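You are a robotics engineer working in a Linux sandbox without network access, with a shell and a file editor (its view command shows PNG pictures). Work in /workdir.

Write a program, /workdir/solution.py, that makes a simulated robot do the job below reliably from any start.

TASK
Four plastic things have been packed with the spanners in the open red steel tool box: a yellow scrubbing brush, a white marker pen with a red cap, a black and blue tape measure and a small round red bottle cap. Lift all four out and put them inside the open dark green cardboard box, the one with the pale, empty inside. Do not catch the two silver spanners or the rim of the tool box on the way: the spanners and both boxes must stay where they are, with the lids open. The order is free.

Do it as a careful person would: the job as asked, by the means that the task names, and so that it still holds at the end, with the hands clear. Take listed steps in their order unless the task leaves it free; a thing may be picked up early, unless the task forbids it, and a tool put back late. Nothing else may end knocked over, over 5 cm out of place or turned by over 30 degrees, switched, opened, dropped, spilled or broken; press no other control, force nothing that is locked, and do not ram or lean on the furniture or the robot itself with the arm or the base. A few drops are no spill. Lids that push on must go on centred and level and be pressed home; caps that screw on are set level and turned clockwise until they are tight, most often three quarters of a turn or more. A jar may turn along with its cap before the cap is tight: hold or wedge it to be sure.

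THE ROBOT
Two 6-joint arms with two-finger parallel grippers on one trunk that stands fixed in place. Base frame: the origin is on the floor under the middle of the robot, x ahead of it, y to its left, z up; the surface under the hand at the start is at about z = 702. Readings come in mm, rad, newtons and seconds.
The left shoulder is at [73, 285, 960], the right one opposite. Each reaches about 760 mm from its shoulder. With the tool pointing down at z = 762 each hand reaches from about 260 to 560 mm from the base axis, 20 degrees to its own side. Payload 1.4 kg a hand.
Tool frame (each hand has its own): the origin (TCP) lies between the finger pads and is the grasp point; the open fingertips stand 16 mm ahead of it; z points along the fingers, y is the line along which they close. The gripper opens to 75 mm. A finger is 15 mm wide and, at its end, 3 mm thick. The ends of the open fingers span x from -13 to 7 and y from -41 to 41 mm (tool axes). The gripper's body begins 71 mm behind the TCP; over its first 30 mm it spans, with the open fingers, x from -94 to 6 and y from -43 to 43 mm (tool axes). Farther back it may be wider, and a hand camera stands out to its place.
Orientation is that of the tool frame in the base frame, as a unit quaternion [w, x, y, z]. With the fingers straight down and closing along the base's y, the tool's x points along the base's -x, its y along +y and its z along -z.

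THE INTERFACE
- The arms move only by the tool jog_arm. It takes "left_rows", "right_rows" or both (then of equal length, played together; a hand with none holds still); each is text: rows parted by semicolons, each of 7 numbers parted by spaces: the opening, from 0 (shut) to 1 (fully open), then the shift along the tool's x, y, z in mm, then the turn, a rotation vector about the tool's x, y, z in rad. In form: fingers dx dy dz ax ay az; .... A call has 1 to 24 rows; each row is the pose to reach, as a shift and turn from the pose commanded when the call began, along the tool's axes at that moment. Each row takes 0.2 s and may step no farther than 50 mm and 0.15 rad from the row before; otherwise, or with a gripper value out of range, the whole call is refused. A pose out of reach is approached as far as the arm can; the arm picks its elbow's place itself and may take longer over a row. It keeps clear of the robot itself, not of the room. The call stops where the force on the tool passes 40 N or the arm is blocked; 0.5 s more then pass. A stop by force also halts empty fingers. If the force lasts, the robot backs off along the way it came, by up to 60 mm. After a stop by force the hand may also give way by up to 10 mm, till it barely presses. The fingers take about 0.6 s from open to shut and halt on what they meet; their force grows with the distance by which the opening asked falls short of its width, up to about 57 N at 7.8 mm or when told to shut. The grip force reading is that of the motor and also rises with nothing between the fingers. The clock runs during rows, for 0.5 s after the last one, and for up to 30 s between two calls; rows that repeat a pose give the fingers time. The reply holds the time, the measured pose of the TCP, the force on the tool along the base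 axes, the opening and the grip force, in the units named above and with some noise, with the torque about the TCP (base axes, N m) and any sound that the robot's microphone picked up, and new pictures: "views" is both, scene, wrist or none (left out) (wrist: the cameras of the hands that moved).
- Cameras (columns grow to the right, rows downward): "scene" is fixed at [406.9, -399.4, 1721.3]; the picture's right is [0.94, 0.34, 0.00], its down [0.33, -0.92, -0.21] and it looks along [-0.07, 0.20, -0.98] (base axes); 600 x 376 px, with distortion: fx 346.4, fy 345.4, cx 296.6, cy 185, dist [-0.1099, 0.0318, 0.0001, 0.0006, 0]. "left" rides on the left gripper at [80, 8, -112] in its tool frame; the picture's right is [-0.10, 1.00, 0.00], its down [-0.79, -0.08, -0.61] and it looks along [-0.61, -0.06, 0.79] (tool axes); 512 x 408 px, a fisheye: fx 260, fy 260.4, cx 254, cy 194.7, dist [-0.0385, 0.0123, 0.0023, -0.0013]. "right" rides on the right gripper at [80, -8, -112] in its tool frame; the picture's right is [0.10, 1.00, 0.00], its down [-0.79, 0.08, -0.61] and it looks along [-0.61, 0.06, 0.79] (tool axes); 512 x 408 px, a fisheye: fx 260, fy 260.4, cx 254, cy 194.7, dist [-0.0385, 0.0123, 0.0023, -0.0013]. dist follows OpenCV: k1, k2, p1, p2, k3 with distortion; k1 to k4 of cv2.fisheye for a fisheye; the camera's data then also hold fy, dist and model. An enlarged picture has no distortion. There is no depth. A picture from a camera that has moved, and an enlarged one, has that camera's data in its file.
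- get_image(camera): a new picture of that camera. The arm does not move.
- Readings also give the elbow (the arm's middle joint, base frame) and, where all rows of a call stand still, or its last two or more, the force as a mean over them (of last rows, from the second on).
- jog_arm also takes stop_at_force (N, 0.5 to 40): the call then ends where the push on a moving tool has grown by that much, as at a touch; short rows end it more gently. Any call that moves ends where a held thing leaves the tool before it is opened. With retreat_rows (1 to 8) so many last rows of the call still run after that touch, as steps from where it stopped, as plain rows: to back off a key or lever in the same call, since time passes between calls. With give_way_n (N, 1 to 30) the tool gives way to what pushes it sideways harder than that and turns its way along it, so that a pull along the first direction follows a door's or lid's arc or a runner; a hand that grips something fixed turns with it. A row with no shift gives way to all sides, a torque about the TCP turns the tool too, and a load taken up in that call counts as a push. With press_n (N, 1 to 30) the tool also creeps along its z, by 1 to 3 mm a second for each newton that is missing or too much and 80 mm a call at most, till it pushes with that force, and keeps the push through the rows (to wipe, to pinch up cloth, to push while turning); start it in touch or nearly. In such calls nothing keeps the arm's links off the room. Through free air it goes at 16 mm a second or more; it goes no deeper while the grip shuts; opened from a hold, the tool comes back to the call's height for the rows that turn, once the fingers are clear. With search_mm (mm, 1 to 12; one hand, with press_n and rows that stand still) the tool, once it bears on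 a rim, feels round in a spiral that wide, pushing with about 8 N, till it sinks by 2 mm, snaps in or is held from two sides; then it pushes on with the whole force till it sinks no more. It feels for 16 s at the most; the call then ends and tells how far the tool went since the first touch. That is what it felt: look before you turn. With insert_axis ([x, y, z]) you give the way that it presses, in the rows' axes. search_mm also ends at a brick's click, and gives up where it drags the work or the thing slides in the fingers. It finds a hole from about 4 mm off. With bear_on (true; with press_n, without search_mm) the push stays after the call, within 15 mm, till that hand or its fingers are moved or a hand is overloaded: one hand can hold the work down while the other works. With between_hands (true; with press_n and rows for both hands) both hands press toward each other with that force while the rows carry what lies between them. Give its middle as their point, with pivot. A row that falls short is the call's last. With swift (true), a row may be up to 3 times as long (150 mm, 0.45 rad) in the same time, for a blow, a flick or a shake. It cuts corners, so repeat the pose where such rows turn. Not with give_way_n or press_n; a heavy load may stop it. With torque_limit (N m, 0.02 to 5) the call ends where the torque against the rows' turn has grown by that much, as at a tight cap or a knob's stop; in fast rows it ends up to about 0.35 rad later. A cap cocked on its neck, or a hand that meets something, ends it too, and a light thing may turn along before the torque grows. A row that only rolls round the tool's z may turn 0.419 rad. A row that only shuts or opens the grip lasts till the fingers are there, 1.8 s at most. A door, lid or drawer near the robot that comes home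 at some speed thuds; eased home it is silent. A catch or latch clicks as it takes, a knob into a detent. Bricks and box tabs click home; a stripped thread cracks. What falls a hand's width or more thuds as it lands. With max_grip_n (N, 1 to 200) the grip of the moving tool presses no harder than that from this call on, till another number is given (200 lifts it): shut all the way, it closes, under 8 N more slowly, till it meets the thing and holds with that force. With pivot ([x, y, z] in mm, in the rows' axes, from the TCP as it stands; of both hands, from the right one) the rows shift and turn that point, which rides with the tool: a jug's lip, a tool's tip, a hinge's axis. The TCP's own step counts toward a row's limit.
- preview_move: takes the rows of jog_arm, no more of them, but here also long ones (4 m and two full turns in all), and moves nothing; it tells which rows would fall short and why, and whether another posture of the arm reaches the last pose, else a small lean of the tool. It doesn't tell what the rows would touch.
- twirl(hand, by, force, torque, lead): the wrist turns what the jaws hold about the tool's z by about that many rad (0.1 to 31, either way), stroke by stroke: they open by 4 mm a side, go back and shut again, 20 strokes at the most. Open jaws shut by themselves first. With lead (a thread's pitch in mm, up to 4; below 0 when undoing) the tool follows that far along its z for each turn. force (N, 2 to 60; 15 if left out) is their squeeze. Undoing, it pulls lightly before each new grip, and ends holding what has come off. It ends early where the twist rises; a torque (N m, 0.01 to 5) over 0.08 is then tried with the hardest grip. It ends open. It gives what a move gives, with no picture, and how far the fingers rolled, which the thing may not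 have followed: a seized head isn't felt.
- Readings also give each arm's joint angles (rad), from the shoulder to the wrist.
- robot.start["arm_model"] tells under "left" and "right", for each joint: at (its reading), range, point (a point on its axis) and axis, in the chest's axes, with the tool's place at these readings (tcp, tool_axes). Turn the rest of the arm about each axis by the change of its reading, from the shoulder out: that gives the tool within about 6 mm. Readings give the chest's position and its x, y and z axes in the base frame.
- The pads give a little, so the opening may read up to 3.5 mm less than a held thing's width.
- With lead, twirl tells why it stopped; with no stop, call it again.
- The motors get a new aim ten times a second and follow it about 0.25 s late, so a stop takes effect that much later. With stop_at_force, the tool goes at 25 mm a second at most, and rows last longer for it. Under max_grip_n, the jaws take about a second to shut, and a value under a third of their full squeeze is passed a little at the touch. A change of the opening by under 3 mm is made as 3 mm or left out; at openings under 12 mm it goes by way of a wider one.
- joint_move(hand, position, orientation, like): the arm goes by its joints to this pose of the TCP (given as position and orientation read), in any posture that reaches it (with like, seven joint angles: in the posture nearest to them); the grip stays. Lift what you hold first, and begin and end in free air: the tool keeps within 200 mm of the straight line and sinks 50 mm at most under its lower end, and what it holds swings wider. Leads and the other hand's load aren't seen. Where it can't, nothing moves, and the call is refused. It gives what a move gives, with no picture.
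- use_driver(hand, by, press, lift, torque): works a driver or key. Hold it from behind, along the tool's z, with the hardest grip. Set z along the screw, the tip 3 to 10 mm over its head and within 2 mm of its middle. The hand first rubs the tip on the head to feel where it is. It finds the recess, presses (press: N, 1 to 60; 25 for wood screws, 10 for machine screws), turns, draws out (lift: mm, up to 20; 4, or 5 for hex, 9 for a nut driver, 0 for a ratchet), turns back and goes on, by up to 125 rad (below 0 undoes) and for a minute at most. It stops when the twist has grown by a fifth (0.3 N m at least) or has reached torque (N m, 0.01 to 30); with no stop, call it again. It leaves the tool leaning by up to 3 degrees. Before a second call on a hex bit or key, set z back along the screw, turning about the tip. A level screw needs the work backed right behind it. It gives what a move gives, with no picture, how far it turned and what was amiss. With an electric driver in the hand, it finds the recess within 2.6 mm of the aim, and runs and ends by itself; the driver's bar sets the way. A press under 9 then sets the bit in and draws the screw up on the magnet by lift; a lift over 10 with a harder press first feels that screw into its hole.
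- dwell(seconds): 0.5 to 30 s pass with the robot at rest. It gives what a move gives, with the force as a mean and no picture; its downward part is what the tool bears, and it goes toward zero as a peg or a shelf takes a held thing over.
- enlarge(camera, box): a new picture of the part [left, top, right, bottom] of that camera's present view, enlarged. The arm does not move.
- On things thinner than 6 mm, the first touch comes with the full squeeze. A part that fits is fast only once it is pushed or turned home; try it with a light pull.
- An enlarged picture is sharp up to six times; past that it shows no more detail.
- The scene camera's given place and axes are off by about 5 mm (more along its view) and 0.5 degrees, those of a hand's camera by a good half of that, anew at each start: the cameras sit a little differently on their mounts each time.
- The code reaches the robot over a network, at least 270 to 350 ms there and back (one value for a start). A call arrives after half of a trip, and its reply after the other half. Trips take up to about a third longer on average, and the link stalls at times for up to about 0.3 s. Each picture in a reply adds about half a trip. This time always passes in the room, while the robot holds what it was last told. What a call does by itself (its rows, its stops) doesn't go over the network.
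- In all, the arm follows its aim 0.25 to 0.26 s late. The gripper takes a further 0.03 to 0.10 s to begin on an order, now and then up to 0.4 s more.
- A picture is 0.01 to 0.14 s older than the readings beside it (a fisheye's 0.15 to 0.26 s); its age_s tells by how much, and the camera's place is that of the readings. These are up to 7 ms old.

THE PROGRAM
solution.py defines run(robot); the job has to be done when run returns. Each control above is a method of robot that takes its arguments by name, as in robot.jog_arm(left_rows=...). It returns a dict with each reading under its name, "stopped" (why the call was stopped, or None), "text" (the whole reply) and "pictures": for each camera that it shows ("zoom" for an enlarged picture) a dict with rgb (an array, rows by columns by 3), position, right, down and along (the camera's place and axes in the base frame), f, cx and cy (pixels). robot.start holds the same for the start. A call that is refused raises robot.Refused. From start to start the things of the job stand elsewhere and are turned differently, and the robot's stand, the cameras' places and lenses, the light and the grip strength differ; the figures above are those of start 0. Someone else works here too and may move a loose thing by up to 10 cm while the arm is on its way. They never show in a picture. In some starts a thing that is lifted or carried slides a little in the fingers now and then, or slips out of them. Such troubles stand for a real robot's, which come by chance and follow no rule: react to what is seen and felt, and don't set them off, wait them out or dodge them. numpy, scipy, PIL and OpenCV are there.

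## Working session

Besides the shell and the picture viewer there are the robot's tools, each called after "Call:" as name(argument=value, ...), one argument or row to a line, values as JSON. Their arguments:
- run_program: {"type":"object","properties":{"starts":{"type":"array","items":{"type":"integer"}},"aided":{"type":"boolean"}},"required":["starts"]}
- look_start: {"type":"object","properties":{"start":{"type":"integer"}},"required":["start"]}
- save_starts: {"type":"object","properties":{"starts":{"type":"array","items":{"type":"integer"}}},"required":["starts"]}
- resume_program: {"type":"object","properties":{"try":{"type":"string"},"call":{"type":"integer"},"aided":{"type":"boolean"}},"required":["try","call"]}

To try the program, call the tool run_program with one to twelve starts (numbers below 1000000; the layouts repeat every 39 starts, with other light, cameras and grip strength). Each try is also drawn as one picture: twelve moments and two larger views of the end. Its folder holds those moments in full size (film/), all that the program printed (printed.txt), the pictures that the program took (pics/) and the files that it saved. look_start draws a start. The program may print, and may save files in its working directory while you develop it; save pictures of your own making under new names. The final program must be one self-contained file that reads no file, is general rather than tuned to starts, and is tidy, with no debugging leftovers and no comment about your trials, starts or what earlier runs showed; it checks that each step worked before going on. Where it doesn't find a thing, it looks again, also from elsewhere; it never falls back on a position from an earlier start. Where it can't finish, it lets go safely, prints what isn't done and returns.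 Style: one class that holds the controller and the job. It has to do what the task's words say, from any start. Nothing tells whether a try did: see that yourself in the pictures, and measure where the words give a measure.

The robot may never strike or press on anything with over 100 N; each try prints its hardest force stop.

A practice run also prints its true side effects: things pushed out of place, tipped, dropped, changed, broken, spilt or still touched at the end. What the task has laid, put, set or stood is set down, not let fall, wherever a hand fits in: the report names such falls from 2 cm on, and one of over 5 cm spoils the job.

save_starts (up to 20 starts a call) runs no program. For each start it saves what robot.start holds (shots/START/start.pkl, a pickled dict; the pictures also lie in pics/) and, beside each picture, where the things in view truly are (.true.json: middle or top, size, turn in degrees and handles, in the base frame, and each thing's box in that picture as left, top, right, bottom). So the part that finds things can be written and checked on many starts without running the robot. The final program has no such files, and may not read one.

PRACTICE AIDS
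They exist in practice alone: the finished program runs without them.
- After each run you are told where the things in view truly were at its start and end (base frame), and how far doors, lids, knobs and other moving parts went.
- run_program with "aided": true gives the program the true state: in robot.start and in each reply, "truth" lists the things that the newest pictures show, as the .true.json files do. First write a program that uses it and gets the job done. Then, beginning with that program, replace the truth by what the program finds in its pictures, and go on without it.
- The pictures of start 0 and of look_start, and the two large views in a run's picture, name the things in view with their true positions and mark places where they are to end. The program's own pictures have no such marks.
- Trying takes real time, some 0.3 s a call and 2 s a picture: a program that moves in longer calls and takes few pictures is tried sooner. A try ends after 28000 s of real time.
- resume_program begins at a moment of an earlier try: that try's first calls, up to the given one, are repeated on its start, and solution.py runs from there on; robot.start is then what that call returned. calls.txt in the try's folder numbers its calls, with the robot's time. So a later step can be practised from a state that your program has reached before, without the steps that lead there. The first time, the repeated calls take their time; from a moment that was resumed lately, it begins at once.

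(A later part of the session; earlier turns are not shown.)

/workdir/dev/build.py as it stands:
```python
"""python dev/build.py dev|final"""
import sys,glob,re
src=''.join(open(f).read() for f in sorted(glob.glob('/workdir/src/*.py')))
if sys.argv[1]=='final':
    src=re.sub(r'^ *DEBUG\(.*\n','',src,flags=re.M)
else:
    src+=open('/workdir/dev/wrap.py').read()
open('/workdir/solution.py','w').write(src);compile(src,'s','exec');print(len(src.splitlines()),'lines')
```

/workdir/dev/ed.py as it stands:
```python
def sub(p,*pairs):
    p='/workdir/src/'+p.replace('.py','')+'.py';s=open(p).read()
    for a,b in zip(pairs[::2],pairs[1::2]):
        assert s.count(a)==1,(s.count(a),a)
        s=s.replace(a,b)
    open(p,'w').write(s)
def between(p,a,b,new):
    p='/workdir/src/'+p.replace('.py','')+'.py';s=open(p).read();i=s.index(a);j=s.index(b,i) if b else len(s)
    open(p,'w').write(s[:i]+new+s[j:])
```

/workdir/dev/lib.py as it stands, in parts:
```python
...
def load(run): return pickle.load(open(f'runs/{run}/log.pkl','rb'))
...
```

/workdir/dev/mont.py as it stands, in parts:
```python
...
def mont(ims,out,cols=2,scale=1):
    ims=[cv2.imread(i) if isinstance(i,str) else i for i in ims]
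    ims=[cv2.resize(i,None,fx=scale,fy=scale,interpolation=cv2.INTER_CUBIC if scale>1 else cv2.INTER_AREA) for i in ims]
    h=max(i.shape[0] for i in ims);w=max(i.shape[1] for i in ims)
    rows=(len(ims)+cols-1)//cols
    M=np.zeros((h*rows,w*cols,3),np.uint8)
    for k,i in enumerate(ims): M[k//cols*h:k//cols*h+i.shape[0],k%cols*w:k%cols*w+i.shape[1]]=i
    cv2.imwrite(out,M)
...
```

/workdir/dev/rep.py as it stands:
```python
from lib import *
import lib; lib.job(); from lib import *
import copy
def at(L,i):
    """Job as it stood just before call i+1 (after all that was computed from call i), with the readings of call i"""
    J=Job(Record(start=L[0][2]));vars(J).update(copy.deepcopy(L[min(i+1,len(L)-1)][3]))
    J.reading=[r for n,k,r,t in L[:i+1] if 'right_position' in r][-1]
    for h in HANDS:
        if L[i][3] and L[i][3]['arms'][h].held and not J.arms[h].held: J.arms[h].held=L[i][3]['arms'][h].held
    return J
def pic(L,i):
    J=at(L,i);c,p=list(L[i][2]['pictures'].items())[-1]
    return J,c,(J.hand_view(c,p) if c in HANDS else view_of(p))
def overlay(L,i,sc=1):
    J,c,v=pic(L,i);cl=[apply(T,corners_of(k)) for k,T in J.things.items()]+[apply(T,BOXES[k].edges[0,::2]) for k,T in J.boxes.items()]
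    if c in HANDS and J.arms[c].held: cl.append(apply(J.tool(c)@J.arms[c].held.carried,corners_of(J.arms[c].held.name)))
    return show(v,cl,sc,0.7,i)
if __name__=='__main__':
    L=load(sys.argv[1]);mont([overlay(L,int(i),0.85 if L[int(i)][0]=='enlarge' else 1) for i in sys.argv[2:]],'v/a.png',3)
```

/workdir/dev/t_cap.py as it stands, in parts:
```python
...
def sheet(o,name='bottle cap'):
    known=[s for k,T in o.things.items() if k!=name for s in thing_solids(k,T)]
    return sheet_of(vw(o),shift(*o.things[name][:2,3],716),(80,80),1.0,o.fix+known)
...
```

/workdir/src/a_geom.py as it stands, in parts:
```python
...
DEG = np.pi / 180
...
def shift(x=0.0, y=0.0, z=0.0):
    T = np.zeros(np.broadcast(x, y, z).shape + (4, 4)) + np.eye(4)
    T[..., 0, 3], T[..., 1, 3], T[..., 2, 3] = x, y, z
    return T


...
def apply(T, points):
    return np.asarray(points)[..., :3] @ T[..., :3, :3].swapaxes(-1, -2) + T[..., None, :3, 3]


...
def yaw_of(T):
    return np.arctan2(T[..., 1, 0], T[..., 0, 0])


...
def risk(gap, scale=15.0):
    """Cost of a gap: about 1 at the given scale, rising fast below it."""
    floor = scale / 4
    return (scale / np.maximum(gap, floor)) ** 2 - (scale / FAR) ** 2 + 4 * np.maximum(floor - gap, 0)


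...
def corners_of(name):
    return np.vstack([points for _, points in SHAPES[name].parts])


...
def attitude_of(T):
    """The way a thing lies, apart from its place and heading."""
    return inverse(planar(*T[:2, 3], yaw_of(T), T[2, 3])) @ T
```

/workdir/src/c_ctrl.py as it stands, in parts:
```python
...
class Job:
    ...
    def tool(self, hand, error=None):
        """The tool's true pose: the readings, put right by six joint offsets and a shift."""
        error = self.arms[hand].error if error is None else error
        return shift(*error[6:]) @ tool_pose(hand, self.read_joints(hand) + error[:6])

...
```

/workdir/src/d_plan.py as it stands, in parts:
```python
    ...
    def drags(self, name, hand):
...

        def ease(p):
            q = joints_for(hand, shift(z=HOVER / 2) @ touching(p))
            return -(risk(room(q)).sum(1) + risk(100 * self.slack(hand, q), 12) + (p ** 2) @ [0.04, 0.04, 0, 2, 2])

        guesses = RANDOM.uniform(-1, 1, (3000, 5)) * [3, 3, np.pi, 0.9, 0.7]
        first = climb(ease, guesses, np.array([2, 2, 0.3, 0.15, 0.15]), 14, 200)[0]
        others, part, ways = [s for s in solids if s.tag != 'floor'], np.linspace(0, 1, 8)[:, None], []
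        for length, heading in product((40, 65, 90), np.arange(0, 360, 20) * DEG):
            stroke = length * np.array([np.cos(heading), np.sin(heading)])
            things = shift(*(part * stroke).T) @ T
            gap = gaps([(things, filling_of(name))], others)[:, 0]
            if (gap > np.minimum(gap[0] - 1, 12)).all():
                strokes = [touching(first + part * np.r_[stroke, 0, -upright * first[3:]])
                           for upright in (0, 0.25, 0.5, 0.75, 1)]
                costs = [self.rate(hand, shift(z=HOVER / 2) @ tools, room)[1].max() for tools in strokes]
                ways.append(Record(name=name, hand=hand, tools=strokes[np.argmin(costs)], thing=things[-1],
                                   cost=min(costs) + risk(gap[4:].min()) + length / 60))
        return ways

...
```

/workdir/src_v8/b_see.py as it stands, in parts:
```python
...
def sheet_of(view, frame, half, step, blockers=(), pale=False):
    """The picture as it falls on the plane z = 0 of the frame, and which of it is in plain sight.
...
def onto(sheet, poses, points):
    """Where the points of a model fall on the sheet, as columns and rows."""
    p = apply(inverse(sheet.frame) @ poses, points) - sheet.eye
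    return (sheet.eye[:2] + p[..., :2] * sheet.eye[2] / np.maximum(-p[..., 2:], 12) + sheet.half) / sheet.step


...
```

View /workdir/v/a.png

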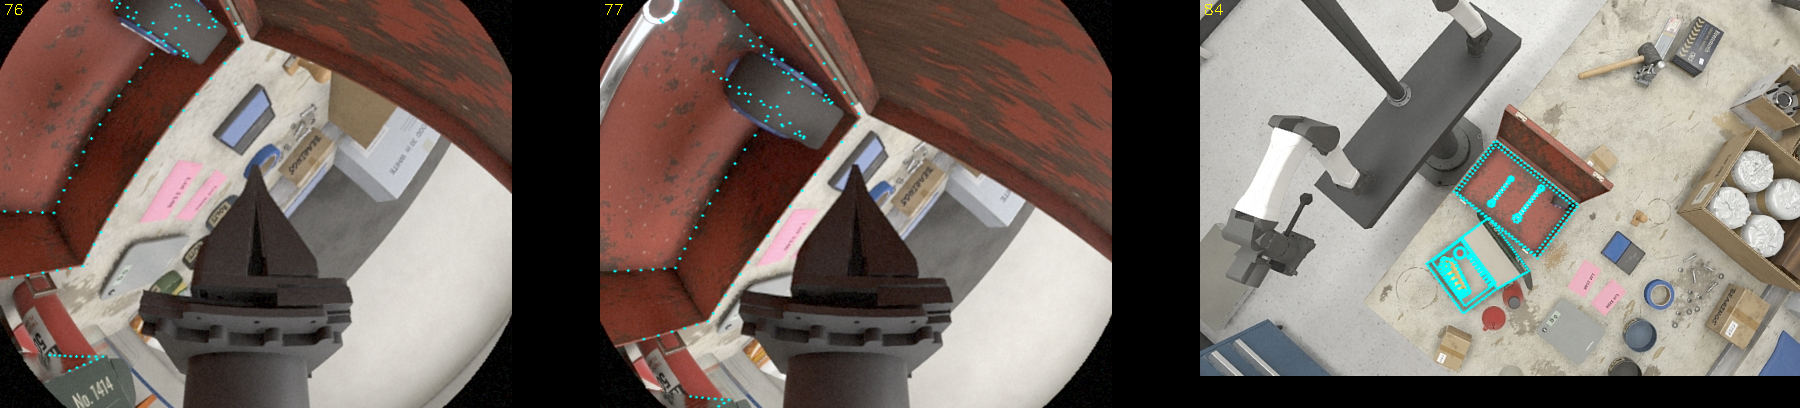

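```bash
cd /workdir && for f in $(grep -l "drag tape" runs/*/debug.txt); do echo $f; grep -E "(drag|found) tape" $f | cut -c1-110 | head -7; done
```

```text
runs/011_start72/debug.txt
[5 13s] found tape measure steel [433.6 171.4 705. ] 89.52 1.0
[24 94s] drag tape measure left 1.94 5.15 [ 23.  -19.3] [9.5 9.5]
[33 127s] found tape measure steel [446.6 156.9 705. ] 89.68 1.0
[33 127s] drag tape measure left 3.13 5.7 [10.4 59.1] [13.3  0. ]
[43 161s] found tape measure steel [448.1 160.7 705. ] 90.37 1.0
[43 161s] drag tape measure left 2.85 5.8 [-10.4  59.1] [11.9  0. ]
[52 191s] found tape measure steel [447.1 165.2 705. ] 90.52 1.0
runs/012_start111/debug.txt
[5 14s] found tape measure steel [435.6 161.4 705. ] -89.21 1.0
[25 121s] drag tape measure left 1.45 13.71 [ 6.9 39.4] [9.5 0. ]
[36 162s] found tape measure steel [443.1 192.9 705. ] -89.94 1.0
runs/016_start2061/debug.txt
[5 21s] found tape measure steel [422.6 172.  705. ] -90.16 1.0
[54 316s] drag tape measure left 1.56 6.69 [20.  34.6] [9.1 0. ]
[65 370s] found tape measure steel [439.5 196.8 705. ] 89.84 1.0
[136 679s] found tape measure card [396.9 -73.8 705. ] 0.22 1.0
runs/018_start111/debug.txt
[5 21s] found tape measure steel [435.8 161.9 705. ] -90.53 1.0
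[35 200s] drag tape measure left 1.41 9.79 [ 6.9 39.4] [9.7 0. ]
[46 257s] found tape measure steel [437.5 170.3 705. ] 93.3 1.0
[46 257s] drag tape measure left 2.03 8.8 [20.  34.6] [7.9 0. ]
[57 310s] found tape measure steel [452.3 195.3 705. ] -85.39 1.0
[79 406s] found tape measure card [ 520.3 -176.3  705. ] 64.93 1.0
runs/018_start2061/debug.txt
[5 20s] found tape measure steel [422.7 172.  705. ] -90.17 1.0
[26 121s] drag tape measure left 1.32 8.97 [ 6.9 39.4] [10.  0.]
[37 176s] found tape measure steel [430.1 194.6 705. ] -85.04 1.0
[108 468s] found tape measure card [ 387.4 -137.3  705. ] 170.81 1.0
runs/022_start3928/debug.txt
[5 21s] found tape measure steel [353.9  29.2 705. ] -97.3 1.0
[44 240s] found tape measure steel [310.8  56.3 705. ] -77.38 1.0
[44 240s] drag tape measure left 18.56 12.18 [30.6 25.7] [9.1 4.6]
[57 288s] found tape measure steel [309.6  56.  705. ] -81.48 1.0
[57 288s] drag tape measure left 12.19 12.93 [30.6 25.7] [9.4 4.7]
[69 337s] found tape measure steel [310.3  52.2 705. ] -88.75 1.0
runs/023_start3911/debug.txt
[5 24s] found tape measure steel [374.5 -12.5 705. ] 90.58 1.0
[36 192s] found tape measure steel [646.4  69.1 705. ] -173.54 1.0
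[73 362s] found tape measure steel [644.   69.1 705. ] -177.09 1.0
[73 362s] drag tape measure right 27.16 12.97 [-45.  -77.9] [47.4 47.4]
[86 418s] found tape measure steel [638.7  67.7 705. ] -173.74 1.0
[86 418s] drag tape measure right 22.23 12.44 [-45.  -77.9] [46.1 46.1]
[99 464s] found tape measure steel [637.2  67.9 705. ] -173.06 1.0
```

```bash
cd /workdir && cat > /tmp/e6.py <<'EOF'
from ed import *
sub('d_plan', """        for length, heading in product((40, 65, 90)""", """        _, width, height = np.ptp(apply(attitude_of(T), corners_of(name)), axis=0)
        for length, heading in product((40, 65, 90)""")
sub('d_plan', """                ways.append(Record(name=name, hand=hand, tools=strokes""", """                tipping = (height / width * np.sin(heading - yaw_of(T))) ** 4
                ways.append(Record(name=name, hand=hand, tools=strokes""")
sub('d_plan', "risk(gap[4:].min()) + length / 60", "risk(gap[4:].min()) + length / 60 + tipping")
EOF
./py /tmp/e6.py; ./py dev/t_s2.py 'tape measure' 023_start3911:73 022_start3928:44; python dev/build.py dev; sed -n '90,96p' runs/023_start3920/calls.txt | cut -c1-80; sed -n '213,219p' runs/022_start3931/calls.txt | cut -c1-80;  sed -n '124,130p' runs/023_start3925/calls.txt | cut -c1-80; sed -n '30,35p' runs/023_start3924/calls.txt | cut -c1-80
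```

```text
023_start3911:73
   ('packed', ['marker pen', 'bottle cap', 'brush'], 'pose', array([643.9,  69.1, 705. ]), np.float64(1.0))
   []
   ('floor', (0, []), 'stack', (0, []), 'empty', (0, []), 'steel', (0, []))
   ((True, np.float64(4.3), np.float64(24.7), array([-37.6, -13.7])), 11.6)
   ((True, np.float64(4.3), np.float64(14.2), array([-37.6, -13.7])), 15.9)
022_start3928:44
   ('packed', ['marker pen'], 'pose', array([310.6,  56.2, 705. ]), np.float64(1.0))
   [('l', 27.4, 68), ('r', 29.7, 32)]
   ('floor', (108, (29.7, 35.5)), 'stack', (224, (29.7, 35.5)), 'empty', (198, (29.7, 30.2)), 'steel', (152, (27.4, 28.6)))
   ((True, np.float64(4.9), np.float64(23.9), array([ 30.6, -25.7])), 15.5)
   ((True, np.float64(4.9), np.float64(18.6), array([ 30.6, -25.7])), 21.4)
1996 lines
90 451.5 s jog_arm
91 454.9 s jog_arm
92 455.2 s get_image
93 455.8 s enlarge
94 456.8 s enlarge
95 466.9 s get_image
96 467.5 s enlarge
213 814.2 s jog_arm
214 818.6 s jog_arm
215 821.9 s jog_arm
216 822.3 s get_image
217 822.9 s enlarge
218 823.8 s enlarge
219 829.3 s get_image
124 614.6 s jog_arm
125 623.4 s jog_arm
126 627.7 s jog_arm
127 628.1 s get_image
128 628.7 s enlarge
129 629.7 s enlarge
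130 641.8 s jog_arm
30 168.9 s jog_arm
31 175.1 s jog_arm
32 175.5 s get_image
33 176.1 s enlarge
34 177.2 s enlarge
35 208.2 s jog_arm
```

Call:
resume_program(
  try="023_start3920",
  call=91,
)

```text
start 3920: the program ran to its end; ended at 672 s after 55 calls; force stops 0; side effects: none; picture: runs/024_start3920/film.png
truly, at the start (base frame, mm): scrubbing brush middle [680.0, 153.0, 747.0], turned -90.0 degrees; green brake pad box middle [443.0, -136.0, 737.0], turned 111.0 degrees; marker pen middle [560.0, 150.0, 714.0], turned -90.0 degrees; tape measure middle [449.0, 190.0, 738.0], turned -90.0 degrees; lid middle [450.0, 100.0, 716.0], turned -90.0 degrees; spanner middle [625.0, 187.0, 709.0], turned -90.0 degrees; spanner middle [510.0, 160.0, 708.0], turned -90.0 degrees; green brake pad box lid middle [291.0, -191.0, 840.0], turned to 150.0 degrees (shut 0.0, open 150.0); tool box lid middle [570.0, 336.0, 896.0], turned to 100.0 degrees (shut 0.0, open 100.0); left tool box latch middle [430.0, 41.0, 764.0], turned to 0.0 degrees (shut 0.0, open 60.0); red tool box middle [570.0, 170.0, 740.0], turned 0.0 degrees
truly, at the end (base frame, mm): scrubbing brush middle [416.0, -152.0, 747.0], turned -70.0 degrees; green brake pad box middle [443.0, -136.0, 737.0], turned 111.0 degrees; marker pen middle [479.0, -93.0, 715.0], turned -81.0 degrees; tape measure middle [440.0, -84.0, 738.0], turned 115.0 degrees; lid middle [499.0, -201.0, 716.0], turned -38.0 degrees; spanner middle [629.0, 187.0, 709.0], turned -88.0 degrees; spanner middle [513.0, 161.0, 708.0], turned -87.0 degrees; green brake pad box lid middle [291.0, -191.0, 840.0], turned to 150.0 degrees (shut 0.0, open 150.0)
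truly, parts that move: green brake pad box lid turns from 0 (shut) to 150 (open) degrees: 150 at the start, 150 to 150 on the way, 150 at the end; tool box lid turns from 0 (shut) to 100 (open) degrees: 100 at the start, 100 to 100 on the way, 100 at the end; left tool box latch turns from 0 (shut) to 60 (open) degrees: 0 at the start, 0 to 0 on the way, 0 at the end; right tool box latch turns from 0 (shut) to 60 (open) degrees: 0 at the start, 0 to 0 on the way, 0 at the end; parts scale tare button slides from 0 (shut) to 2 (open) mm: -0 at the start, -0 to -0 on the way, -0 at the end
Trouble: the left hand does not get to the brush
All four things are in the green box.
```

Call:
resume_program(
  try="023_start3924",
  call=31,
)

```text
start 3924: the program ran to its end; ended at 757 s after 110 calls; force stops 0; side effects: none; picture: runs/025_start3924/film.png
truly, at the start (base frame, mm): scrubbing brush middle [659.0, 3.0, 747.0], turned -90.0 degrees; green brake pad box middle [472.0, -316.0, 737.0], turned 173.0 degrees; marker pen middle [539.0, 0.0, 714.0], turned -90.0 degrees; tape measure middle [428.0, 40.0, 738.0], turned -90.0 degrees; lid middle [429.0, -50.0, 716.0], turned -90.0 degrees; spanner middle [604.0, 37.0, 709.0], turned -90.0 degrees; spanner middle [489.0, 10.0, 708.0], turned -90.0 degrees; left tool box latch middle [409.0, -109.0, 764.0], turned to 0.0 degrees (shut 0.0, open 60.0); green brake pad box lid middle [452.0, -476.0, 840.0], turned to 150.0 degrees (shut 0.0, open 150.0); fuel bottle cap middle [650.0, -300.0, 886.0], turned -90.0 degrees; tool box lid middle [549.0, 186.0, 896.0], turned to 100.0 degrees (shut 0.0, open 100.0); fuel bottle middle [650.0, -300.0, 797.0], turned -90.0 degrees; red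 tool box middle [549.0, 20.0, 740.0], turned 0.0 degrees; right tool box latch middle [689.0, -109.0, 764.0], turned to 0.0 degrees (shut 0.0, open 60.0); crimper anvil middle [569.0, 694.0, 819.0], slid to -0.0 (shut 0.0, open 11.0); rubber mallet middle [444.0, 653.0, 732.0], turned -126.0 degrees
truly, at the end (base frame, mm): scrubbing brush middle [460.0, -282.0, 768.0], turned 172.0 degrees; green brake pad box middle [473.0, -316.0, 737.0], turned 173.0 degrees; marker pen middle [497.0, -310.0, 714.0], turned 172.0 degrees; tape measure middle [507.0, -47.0, 724.0], turned 176.0 degrees; spanner middle [604.0, 37.0, 709.0], turned -90.0 degrees; spanner middle [486.0, 11.0, 708.0], turned -93.0 degrees; green brake pad box lid middle [453.0, -476.0, 840.0], turned to 150.0 degrees (shut 0.0, open 150.0)
truly, parts that move: left tool box latch turns from 0 (shut) to 60 (open) degrees: 0 at the start, 0 to 0 on the way, 0 at the end; green brake pad box lid turns from 0 (shut) to 150 (open) degrees: 150 at the start, 150 to 150 on the way, 150 at the end; tool box lid turns from 0 (shut) to 100 (open) degrees: 100 at the start, 100 to 100 on the way, 100 at the end; right tool box latch turns from 0 (shut) to 60 (open) degrees: 0 at the start, 0 to 0 on the way, 0 at the end; crimper anvil slides from 0 (shut) to 11 (open) mm: -0 at the start, -0 to -0 on the way, -0 at the end; crimper jaws turns from 0 (shut) to 6 (open) degrees: -0 at the start, -0 to -0 on the way, -0 at the end; parts scale tare button slides from 0 (shut) to 2 (open) mm: -0 at the start, -0 to -0 on the way, -0 at the end
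Trouble: the tape measure is not where it was
Trouble: the right hand does not get to the tape measure
Trouble: the right arm is 31 mm off its path
Trouble: the right hand did not get hold of the tape measure
Trouble: the brush is not where it was
Not in the green box: tape measure
```

```bash
cd /workdir && cat > dev/dig.sh <<'EOF'
#!/bin/bash
for r in "$@"; do echo == $r; grep -vE "\] (register|box|map|fingers|straight|recheck|pack|bottle) " runs/$r/debug.txt | grep -v '\] $' | grep -v spanner | cut -c1-140; done
EOF
chmod +x dev/dig.sh; dev/dig.sh 024_start3920 025_start3924
```

```text
== 024_start3920
[3 458s] found brush steel [715.8 162.2 705. ] -92.43 1.0
[3 458s] found tape measure card [440.8 -83.2 705. ] -64.77 1.0
[3 458s] found marker pen card [479.  -92.  714.2] -80.06 1.0
[3 458s] found bottle cap card [ 499.5 -200.8  716. ] 81.48 1.0
[3 458s] move brush left 8.77 19.66 width 26 to [ 411.2 -138.7  705. ]
[9 525s] PRINT Trouble: the left hand does not get to the brush
[14 538s] found brush steel [672.7 160.  738.9] -84.96 -0.17
[14 538s] move brush left 9.39 16.47 width 37 to [692.2 182.2 717.4]
[21 576s] grip brush 39.4 [0.5 1.7 0.8]
[22 579s] load [-1.   9.6 -0.1 -0.2 -8. ] 0.86
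[22 579s] landing [-8.  -0.2  0.1] [ 7.3  7.   7.2  8.7 14.2]
[23 585s] load [ 1.2  3.6 -1.   0.5  3. ] 0.86
[23 585s] landing [0.9 0.3 1.1] [6.2 6.2 6.1 6.2 6.2]
[26 592s] put brush [ 1.3 -0.9  1.2] [-3.1, 0.4, 2.7] 37.1
[34 607s] found brush steel [676.  182.1 705. ] -92.71 1.0
[34 607s] move brush left 7.27 16.09 width 26 to [ 416.  -150.8  705. ]
[40 641s] grip brush 25.0 [-0.9 -0.1  1. ]
[41 646s] load [-4.6 -3.5  2.1  0.8 -3.6] 0.96
[41 646s] landing [-3.4  2.2  0.2] [7.2 7.1 7.  7.1 7.2]
[42 649s] load [-0.9 -1.2  2.2  0.6  0.5] 0.97
[42 649s] landing [-0.2  2.8  0.4] [7.3 7.2 7.1 7.  7. ]
[44 654s] put brush [ 0.6 -1.1 -0.1] [-1.8, 2.7, 2.9] 25.0
[51 670s] PRINT All four things are in the green box.
[51 670s] end real 289 cpu 107
== 025_start3924
[3 178s] found brush steel [661.7   1.9 705. ] -90.24 1.0
[3 178s] found tape measure steel [507.4 -60.3 705. ] -179.97 1.0
[3 178s] found bottle cap steel [430.6 -51.7 716. ] 15.68 1.0
[3 178s] found marker pen card [ 499.4 -313.7  714.2] 171.26 1.0
[3 178s] move tape measure right 9.13 16.99 width 32 to [ 420.3 -277.7  705. ]
[8 267s] PRINT Trouble: the tape measure is not where it was
[12 276s] move tape measure right 8.11 15.76 width 32 to [ 418.5 -277.3  705. ]
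[17 331s] PRINT Trouble: the right hand does not get to the tape measure
[22 342s] found tape measure steel [476.3 -52.1 720. ] 86.52 0.0
[22 342s] move tape measure right 16.7 19.92 width 66 to [416.9  66.9 720. ]
[27 378s] PRINT Trouble: the right arm is 31 mm off its path
[32 387s] found tape measure steel [476.2 -52.4 720. ] 87.71 0.0
[32 387s] move tape measure right 16.39 19.59 width 66 to [416.9  66.9 720. ]
[38 422s] grip tape measure 73.3 [-0.8  0.8  0.9]
[41 437s] PRINT Trouble: the right hand did not get hold of the tape measure
[44 437s] found tape measure steel [476.6 -52.3 720. ] 89.03 0.0
[44 437s] move bottle cap right 5.48 10.49 width 40 to [ 497.  -273.4  716. ]
[50 497s] grip bottle cap 38.4 [ 0.   0.9 -0.3]
[55 512s] put bottle cap [-1.2 -0.3  4.3] [-5.2, 0.3, 6.8] 38.4
[62 526s] move brush right 3.41 138.04 width 26 to [ 472.  -279.6  729. ]
[68 573s] grip brush 24.4 [ 0.4 -1.3 -1.5]
[69 578s] load [-0.1  1.9 -1.5  1.7 -5.7] 0.94
[69 578s] landing [-6.5  2.  -0.3] [36.1 33.6 30.6 22.1 18.6]
[70 581s] load [ 0.2  0.4 -0.5 -0.1 -0.7] 0.95
[70 581s] landing [-7.1  2.4  0.1] [36.1 32.9 27.6 20.3 17.1]
[72 586s] put brush [ 1.1 -0.  -3.4] [-0.4, 0.1, 0.9] 24.1
[79 599s] found brush card [ 464.3 -300.1  705. ] 170.08 1.0
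[79 599s] move brush right 1.19 17.51 width 26 to [ 463.5 -354.1  705. ]
[81 633s] PRINT Trouble: the brush is not where it was
[88 640s] found tape measure steel [476.4 -52.5 720. ] 89.92 0.0
[91 640s] found tape measure steel [476.4 -53.1 720. ] 89.99 0.0
[94 640s] found tape measure steel [476.3 -53.2 720. ] 90.0 0.0
[97 640s] found tape measure steel [476.3 -52.7 720. ] 89.68 0.0
[100 640s] found tape measure steel [476.3 -52.6 720. ] 89.67 0.0
[103 640s] found tape measure steel [476.4 -52.6 720. ] 89.97 0.0
[106 640s] found tape measure steel [476.2 -52.6 720. ] 89.51 0.0
[106 640s] PRINT Not in the green box: tape measure
[106 640s] end real 852 cpu 410
```

```bash
cd /workdir && ./py - <<'EOF'
from rep import *
L=load('025_start3924')
for i in list(range(23,29))+list(range(33,40)):
    J=at(L,i);r=L[i][2]
    if 'right_position' in r:
        T=J.tool('right')
        print(i,L[i][0],T[:3,3],round(yaw_of(T)/DEG,1),round(np.arccos(-T[2,2])/DEG),r['right_wrist_force'],r['right_opening'],r['right_grip_force'],list(r.get('pictures') or []),J.things.get('tape measure',shift())[:3,3])
idx=[i for i in list(range(23,28))+list(range(33,39)) if L[i][2].get('pictures')]
ims=[overlay(L,i,1) for i in idx[:4]]
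for i in (32,44):
    J,c,v=pic(L,i);T=at(L,i).things.get('tape measure',at(L,32).things['tape measure']);sheet=sheet_of(v,shift(510,-50,737),(64,51),0.25)
    im=(255*(np.clip(sheet.rgb[...,::-1],0,255)/255)**.6).astype(np.uint8)
    cv2.polylines(im,[cv2.convexHull(np.int32(onto(sheet,T,corners_of('tape measure'))))],True,(255,255,0),1);ims.append(im)
mont(ims,'v/a.png',3)
EOF
grep -E "^\[(2[3-7]|3[3-8]) " runs/025_start3924/debug.txt
```

```text
23 jog_arm [ 136.  -496.6 1071.5] 111.2 23 [1.5, -1.1, 1.2] 75.0 0.1 [] [476.3 -52.1 720. ]
24 jog_arm [ 475.5 -367.4  967.4] -151.9 15 [-8.7, 0.2, -3.3] 75.0 0.0 [] [476.3 -52.1 720. ]
25 jog_arm [522.6 -38.2 808.2] -92.8 16 [-5.4, -4.1, -0.2] 75.0 0.1 ['right'] [476.8 -44.7 720. ]
26 jog_arm [513.7 -30.8 764. ] -93.5 14 [-5.8, -3.6, 1.0] 75.0 0.0 ['right'] [476.8 -44.7 720. ]
27 jog_arm [511.1 -33.5 757.8] -93.7 13 [4.0, 2.7, 9.6] 75.0 0.0 [] [476.8 -44.7 720. ]
28 jog_arm [ 478.4 -390.7  971.2] -160.6 18 [6.9, -1.8, 2.6] 75.0 0.0 [] [476.8 -44.7 720. ]
33 jog_arm [ 136.9 -497.1 1071. ] 111.2 23 [1.0, -0.8, 0.7] 75.0 0.0 [] [476.2 -52.4 720. ]
34 jog_arm [ 475.8 -361.   961.9] -154.1 16 [-6.5, 1.5, -2.4] 75.0 0.1 [] [476.2 -52.4 720. ]
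35 jog_arm [510.5 -37.3 809.1] -93.2 17 [-5.5, -3.7, -0.6] 75.0 0.1 ['right'] [476.9 -45.8 720. ]
36 jog_arm [512.6 -29.7 761.3] -92.5 14 [0.1, 0.8, 1.5] 75.0 0.1 ['right'] [476.9 -45.8 720. ]
37 jog_arm [509.1 -48.2 731.3] -92.5 10 [-6.8, -2.9, 1.0] 75.0 0.1 [] [476.9 -45.8 720. ]
38 jog_arm [509.5 -48.4 731.6] -92.4 10 [1.5, 1.5, 1.0] 73.3 42.0 [] [476.9 -45.8 720. ]
39 jog_arm [509.4 -48.6 731.3] -92.4 10 [-2.4, -0.7, 1.8] 75.0 0.1 [] [476.9 -45.8 720. ]
[25 371s] register 465 [ 1.3 -2.7 -0.4]
[25 371s] recheck brush 0.88 0.96 0.96 [3.8 0.7]
[25 371s] recheck bottle cap 0.87 0.81 0.88 [ 0.6 -1.8]
[25 371s] recheck tape measure 0.66 0.68 0.88 [0.4 7.4]
[26 374s] register 413 [-0.7  1.7  0.1]
[26 374s] recheck brush 0.61 0.95 0.97 [ 2.1 -0.1]
[26 374s] recheck bottle cap 0.7 0.81 0.92 [ 0.6 -1.8]
[26 374s] recheck tape measure 0.67 0.89 0.87 [0.2 1.1]
[27 378s] PRINT Trouble: the right arm is 31 mm off its path
[27 378s] 
[35 414s] register 471 [ 0.7 -1.4 -0.3]
[35 414s] recheck brush 0.97 0.96 0.97 [2.4 3. ]
[35 414s] recheck bottle cap 0.82 0.81 0.87 [ 0.6 -1.3]
[35 414s] recheck tape measure 0.64 0.68 0.88 [0.8 6.5]
[36 418s] register 398 [-0.2  1.2  0.8]
[36 418s] recheck brush 0.61 0.95 0.96 [ 1.1 -1. ]
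[36 418s] recheck bottle cap 0.66 0.8 0.93 [ 0.8 -1.9]
[36 418s] recheck tape measure 0.65 0.89 0.87 [-0.7  1.6]
[38 422s] grip tape measure 73.3 [-0.8  0.8  0.9]
```

View /workdir/v/a.png

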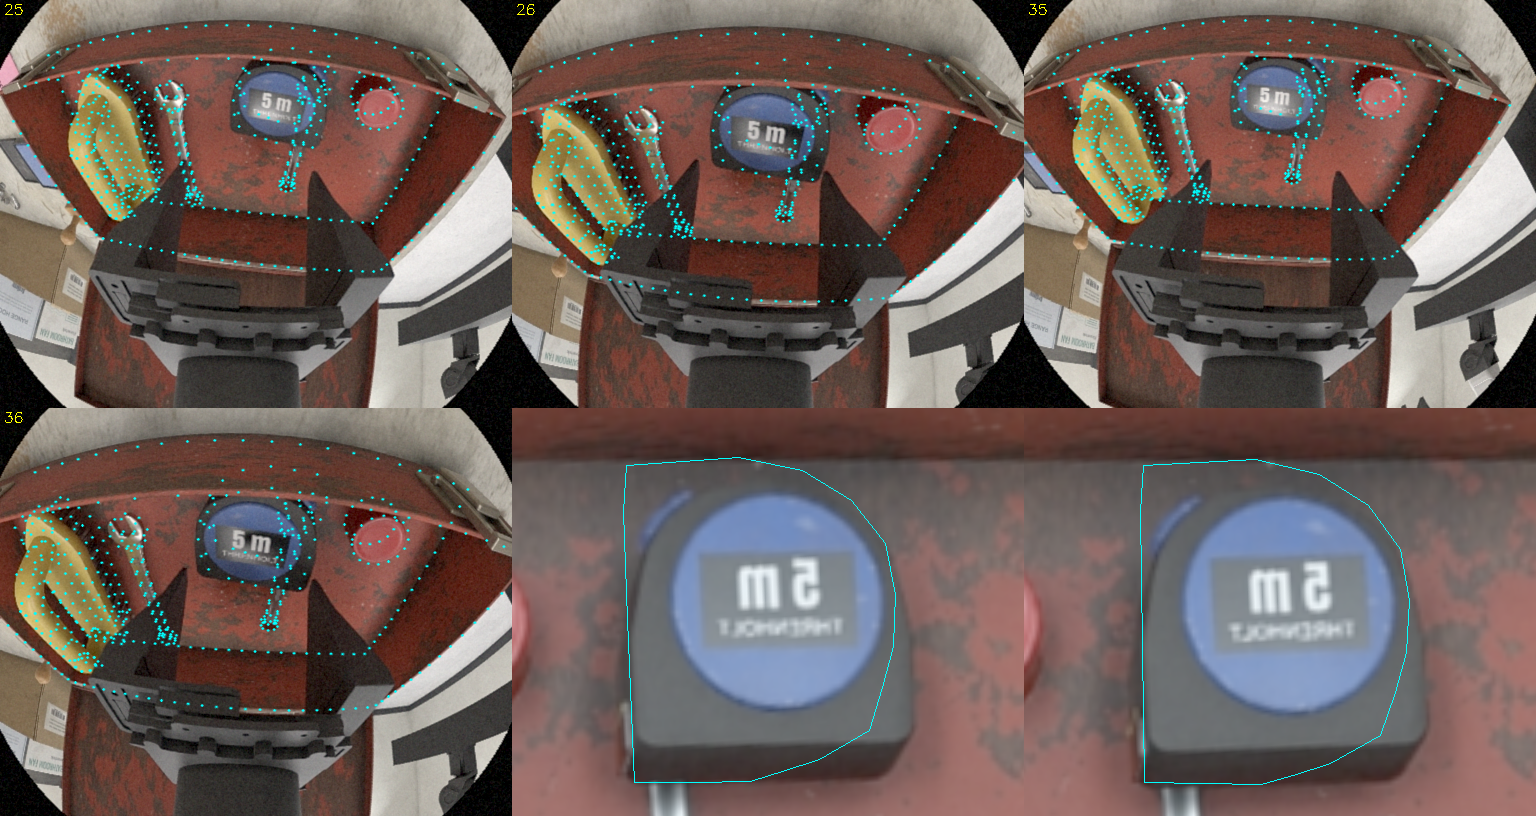

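```bash
cd /workdir && ls && wc -l src/*.py
```

```text
dev
kin0.py
pics
py
runs
shots
solution.py
src
src_v1
src_v2
src_v3
src_v4
src_v5
src_v6
src_v7
src_v8
start0
tab.py
v
   398 src/a_geom.py
   407 src/b_see.py
   175 src/c_ctrl.py
   453 src/d_plan.py
   313 src/e_look.py
   217 src/f_act.py
  1963 total
```

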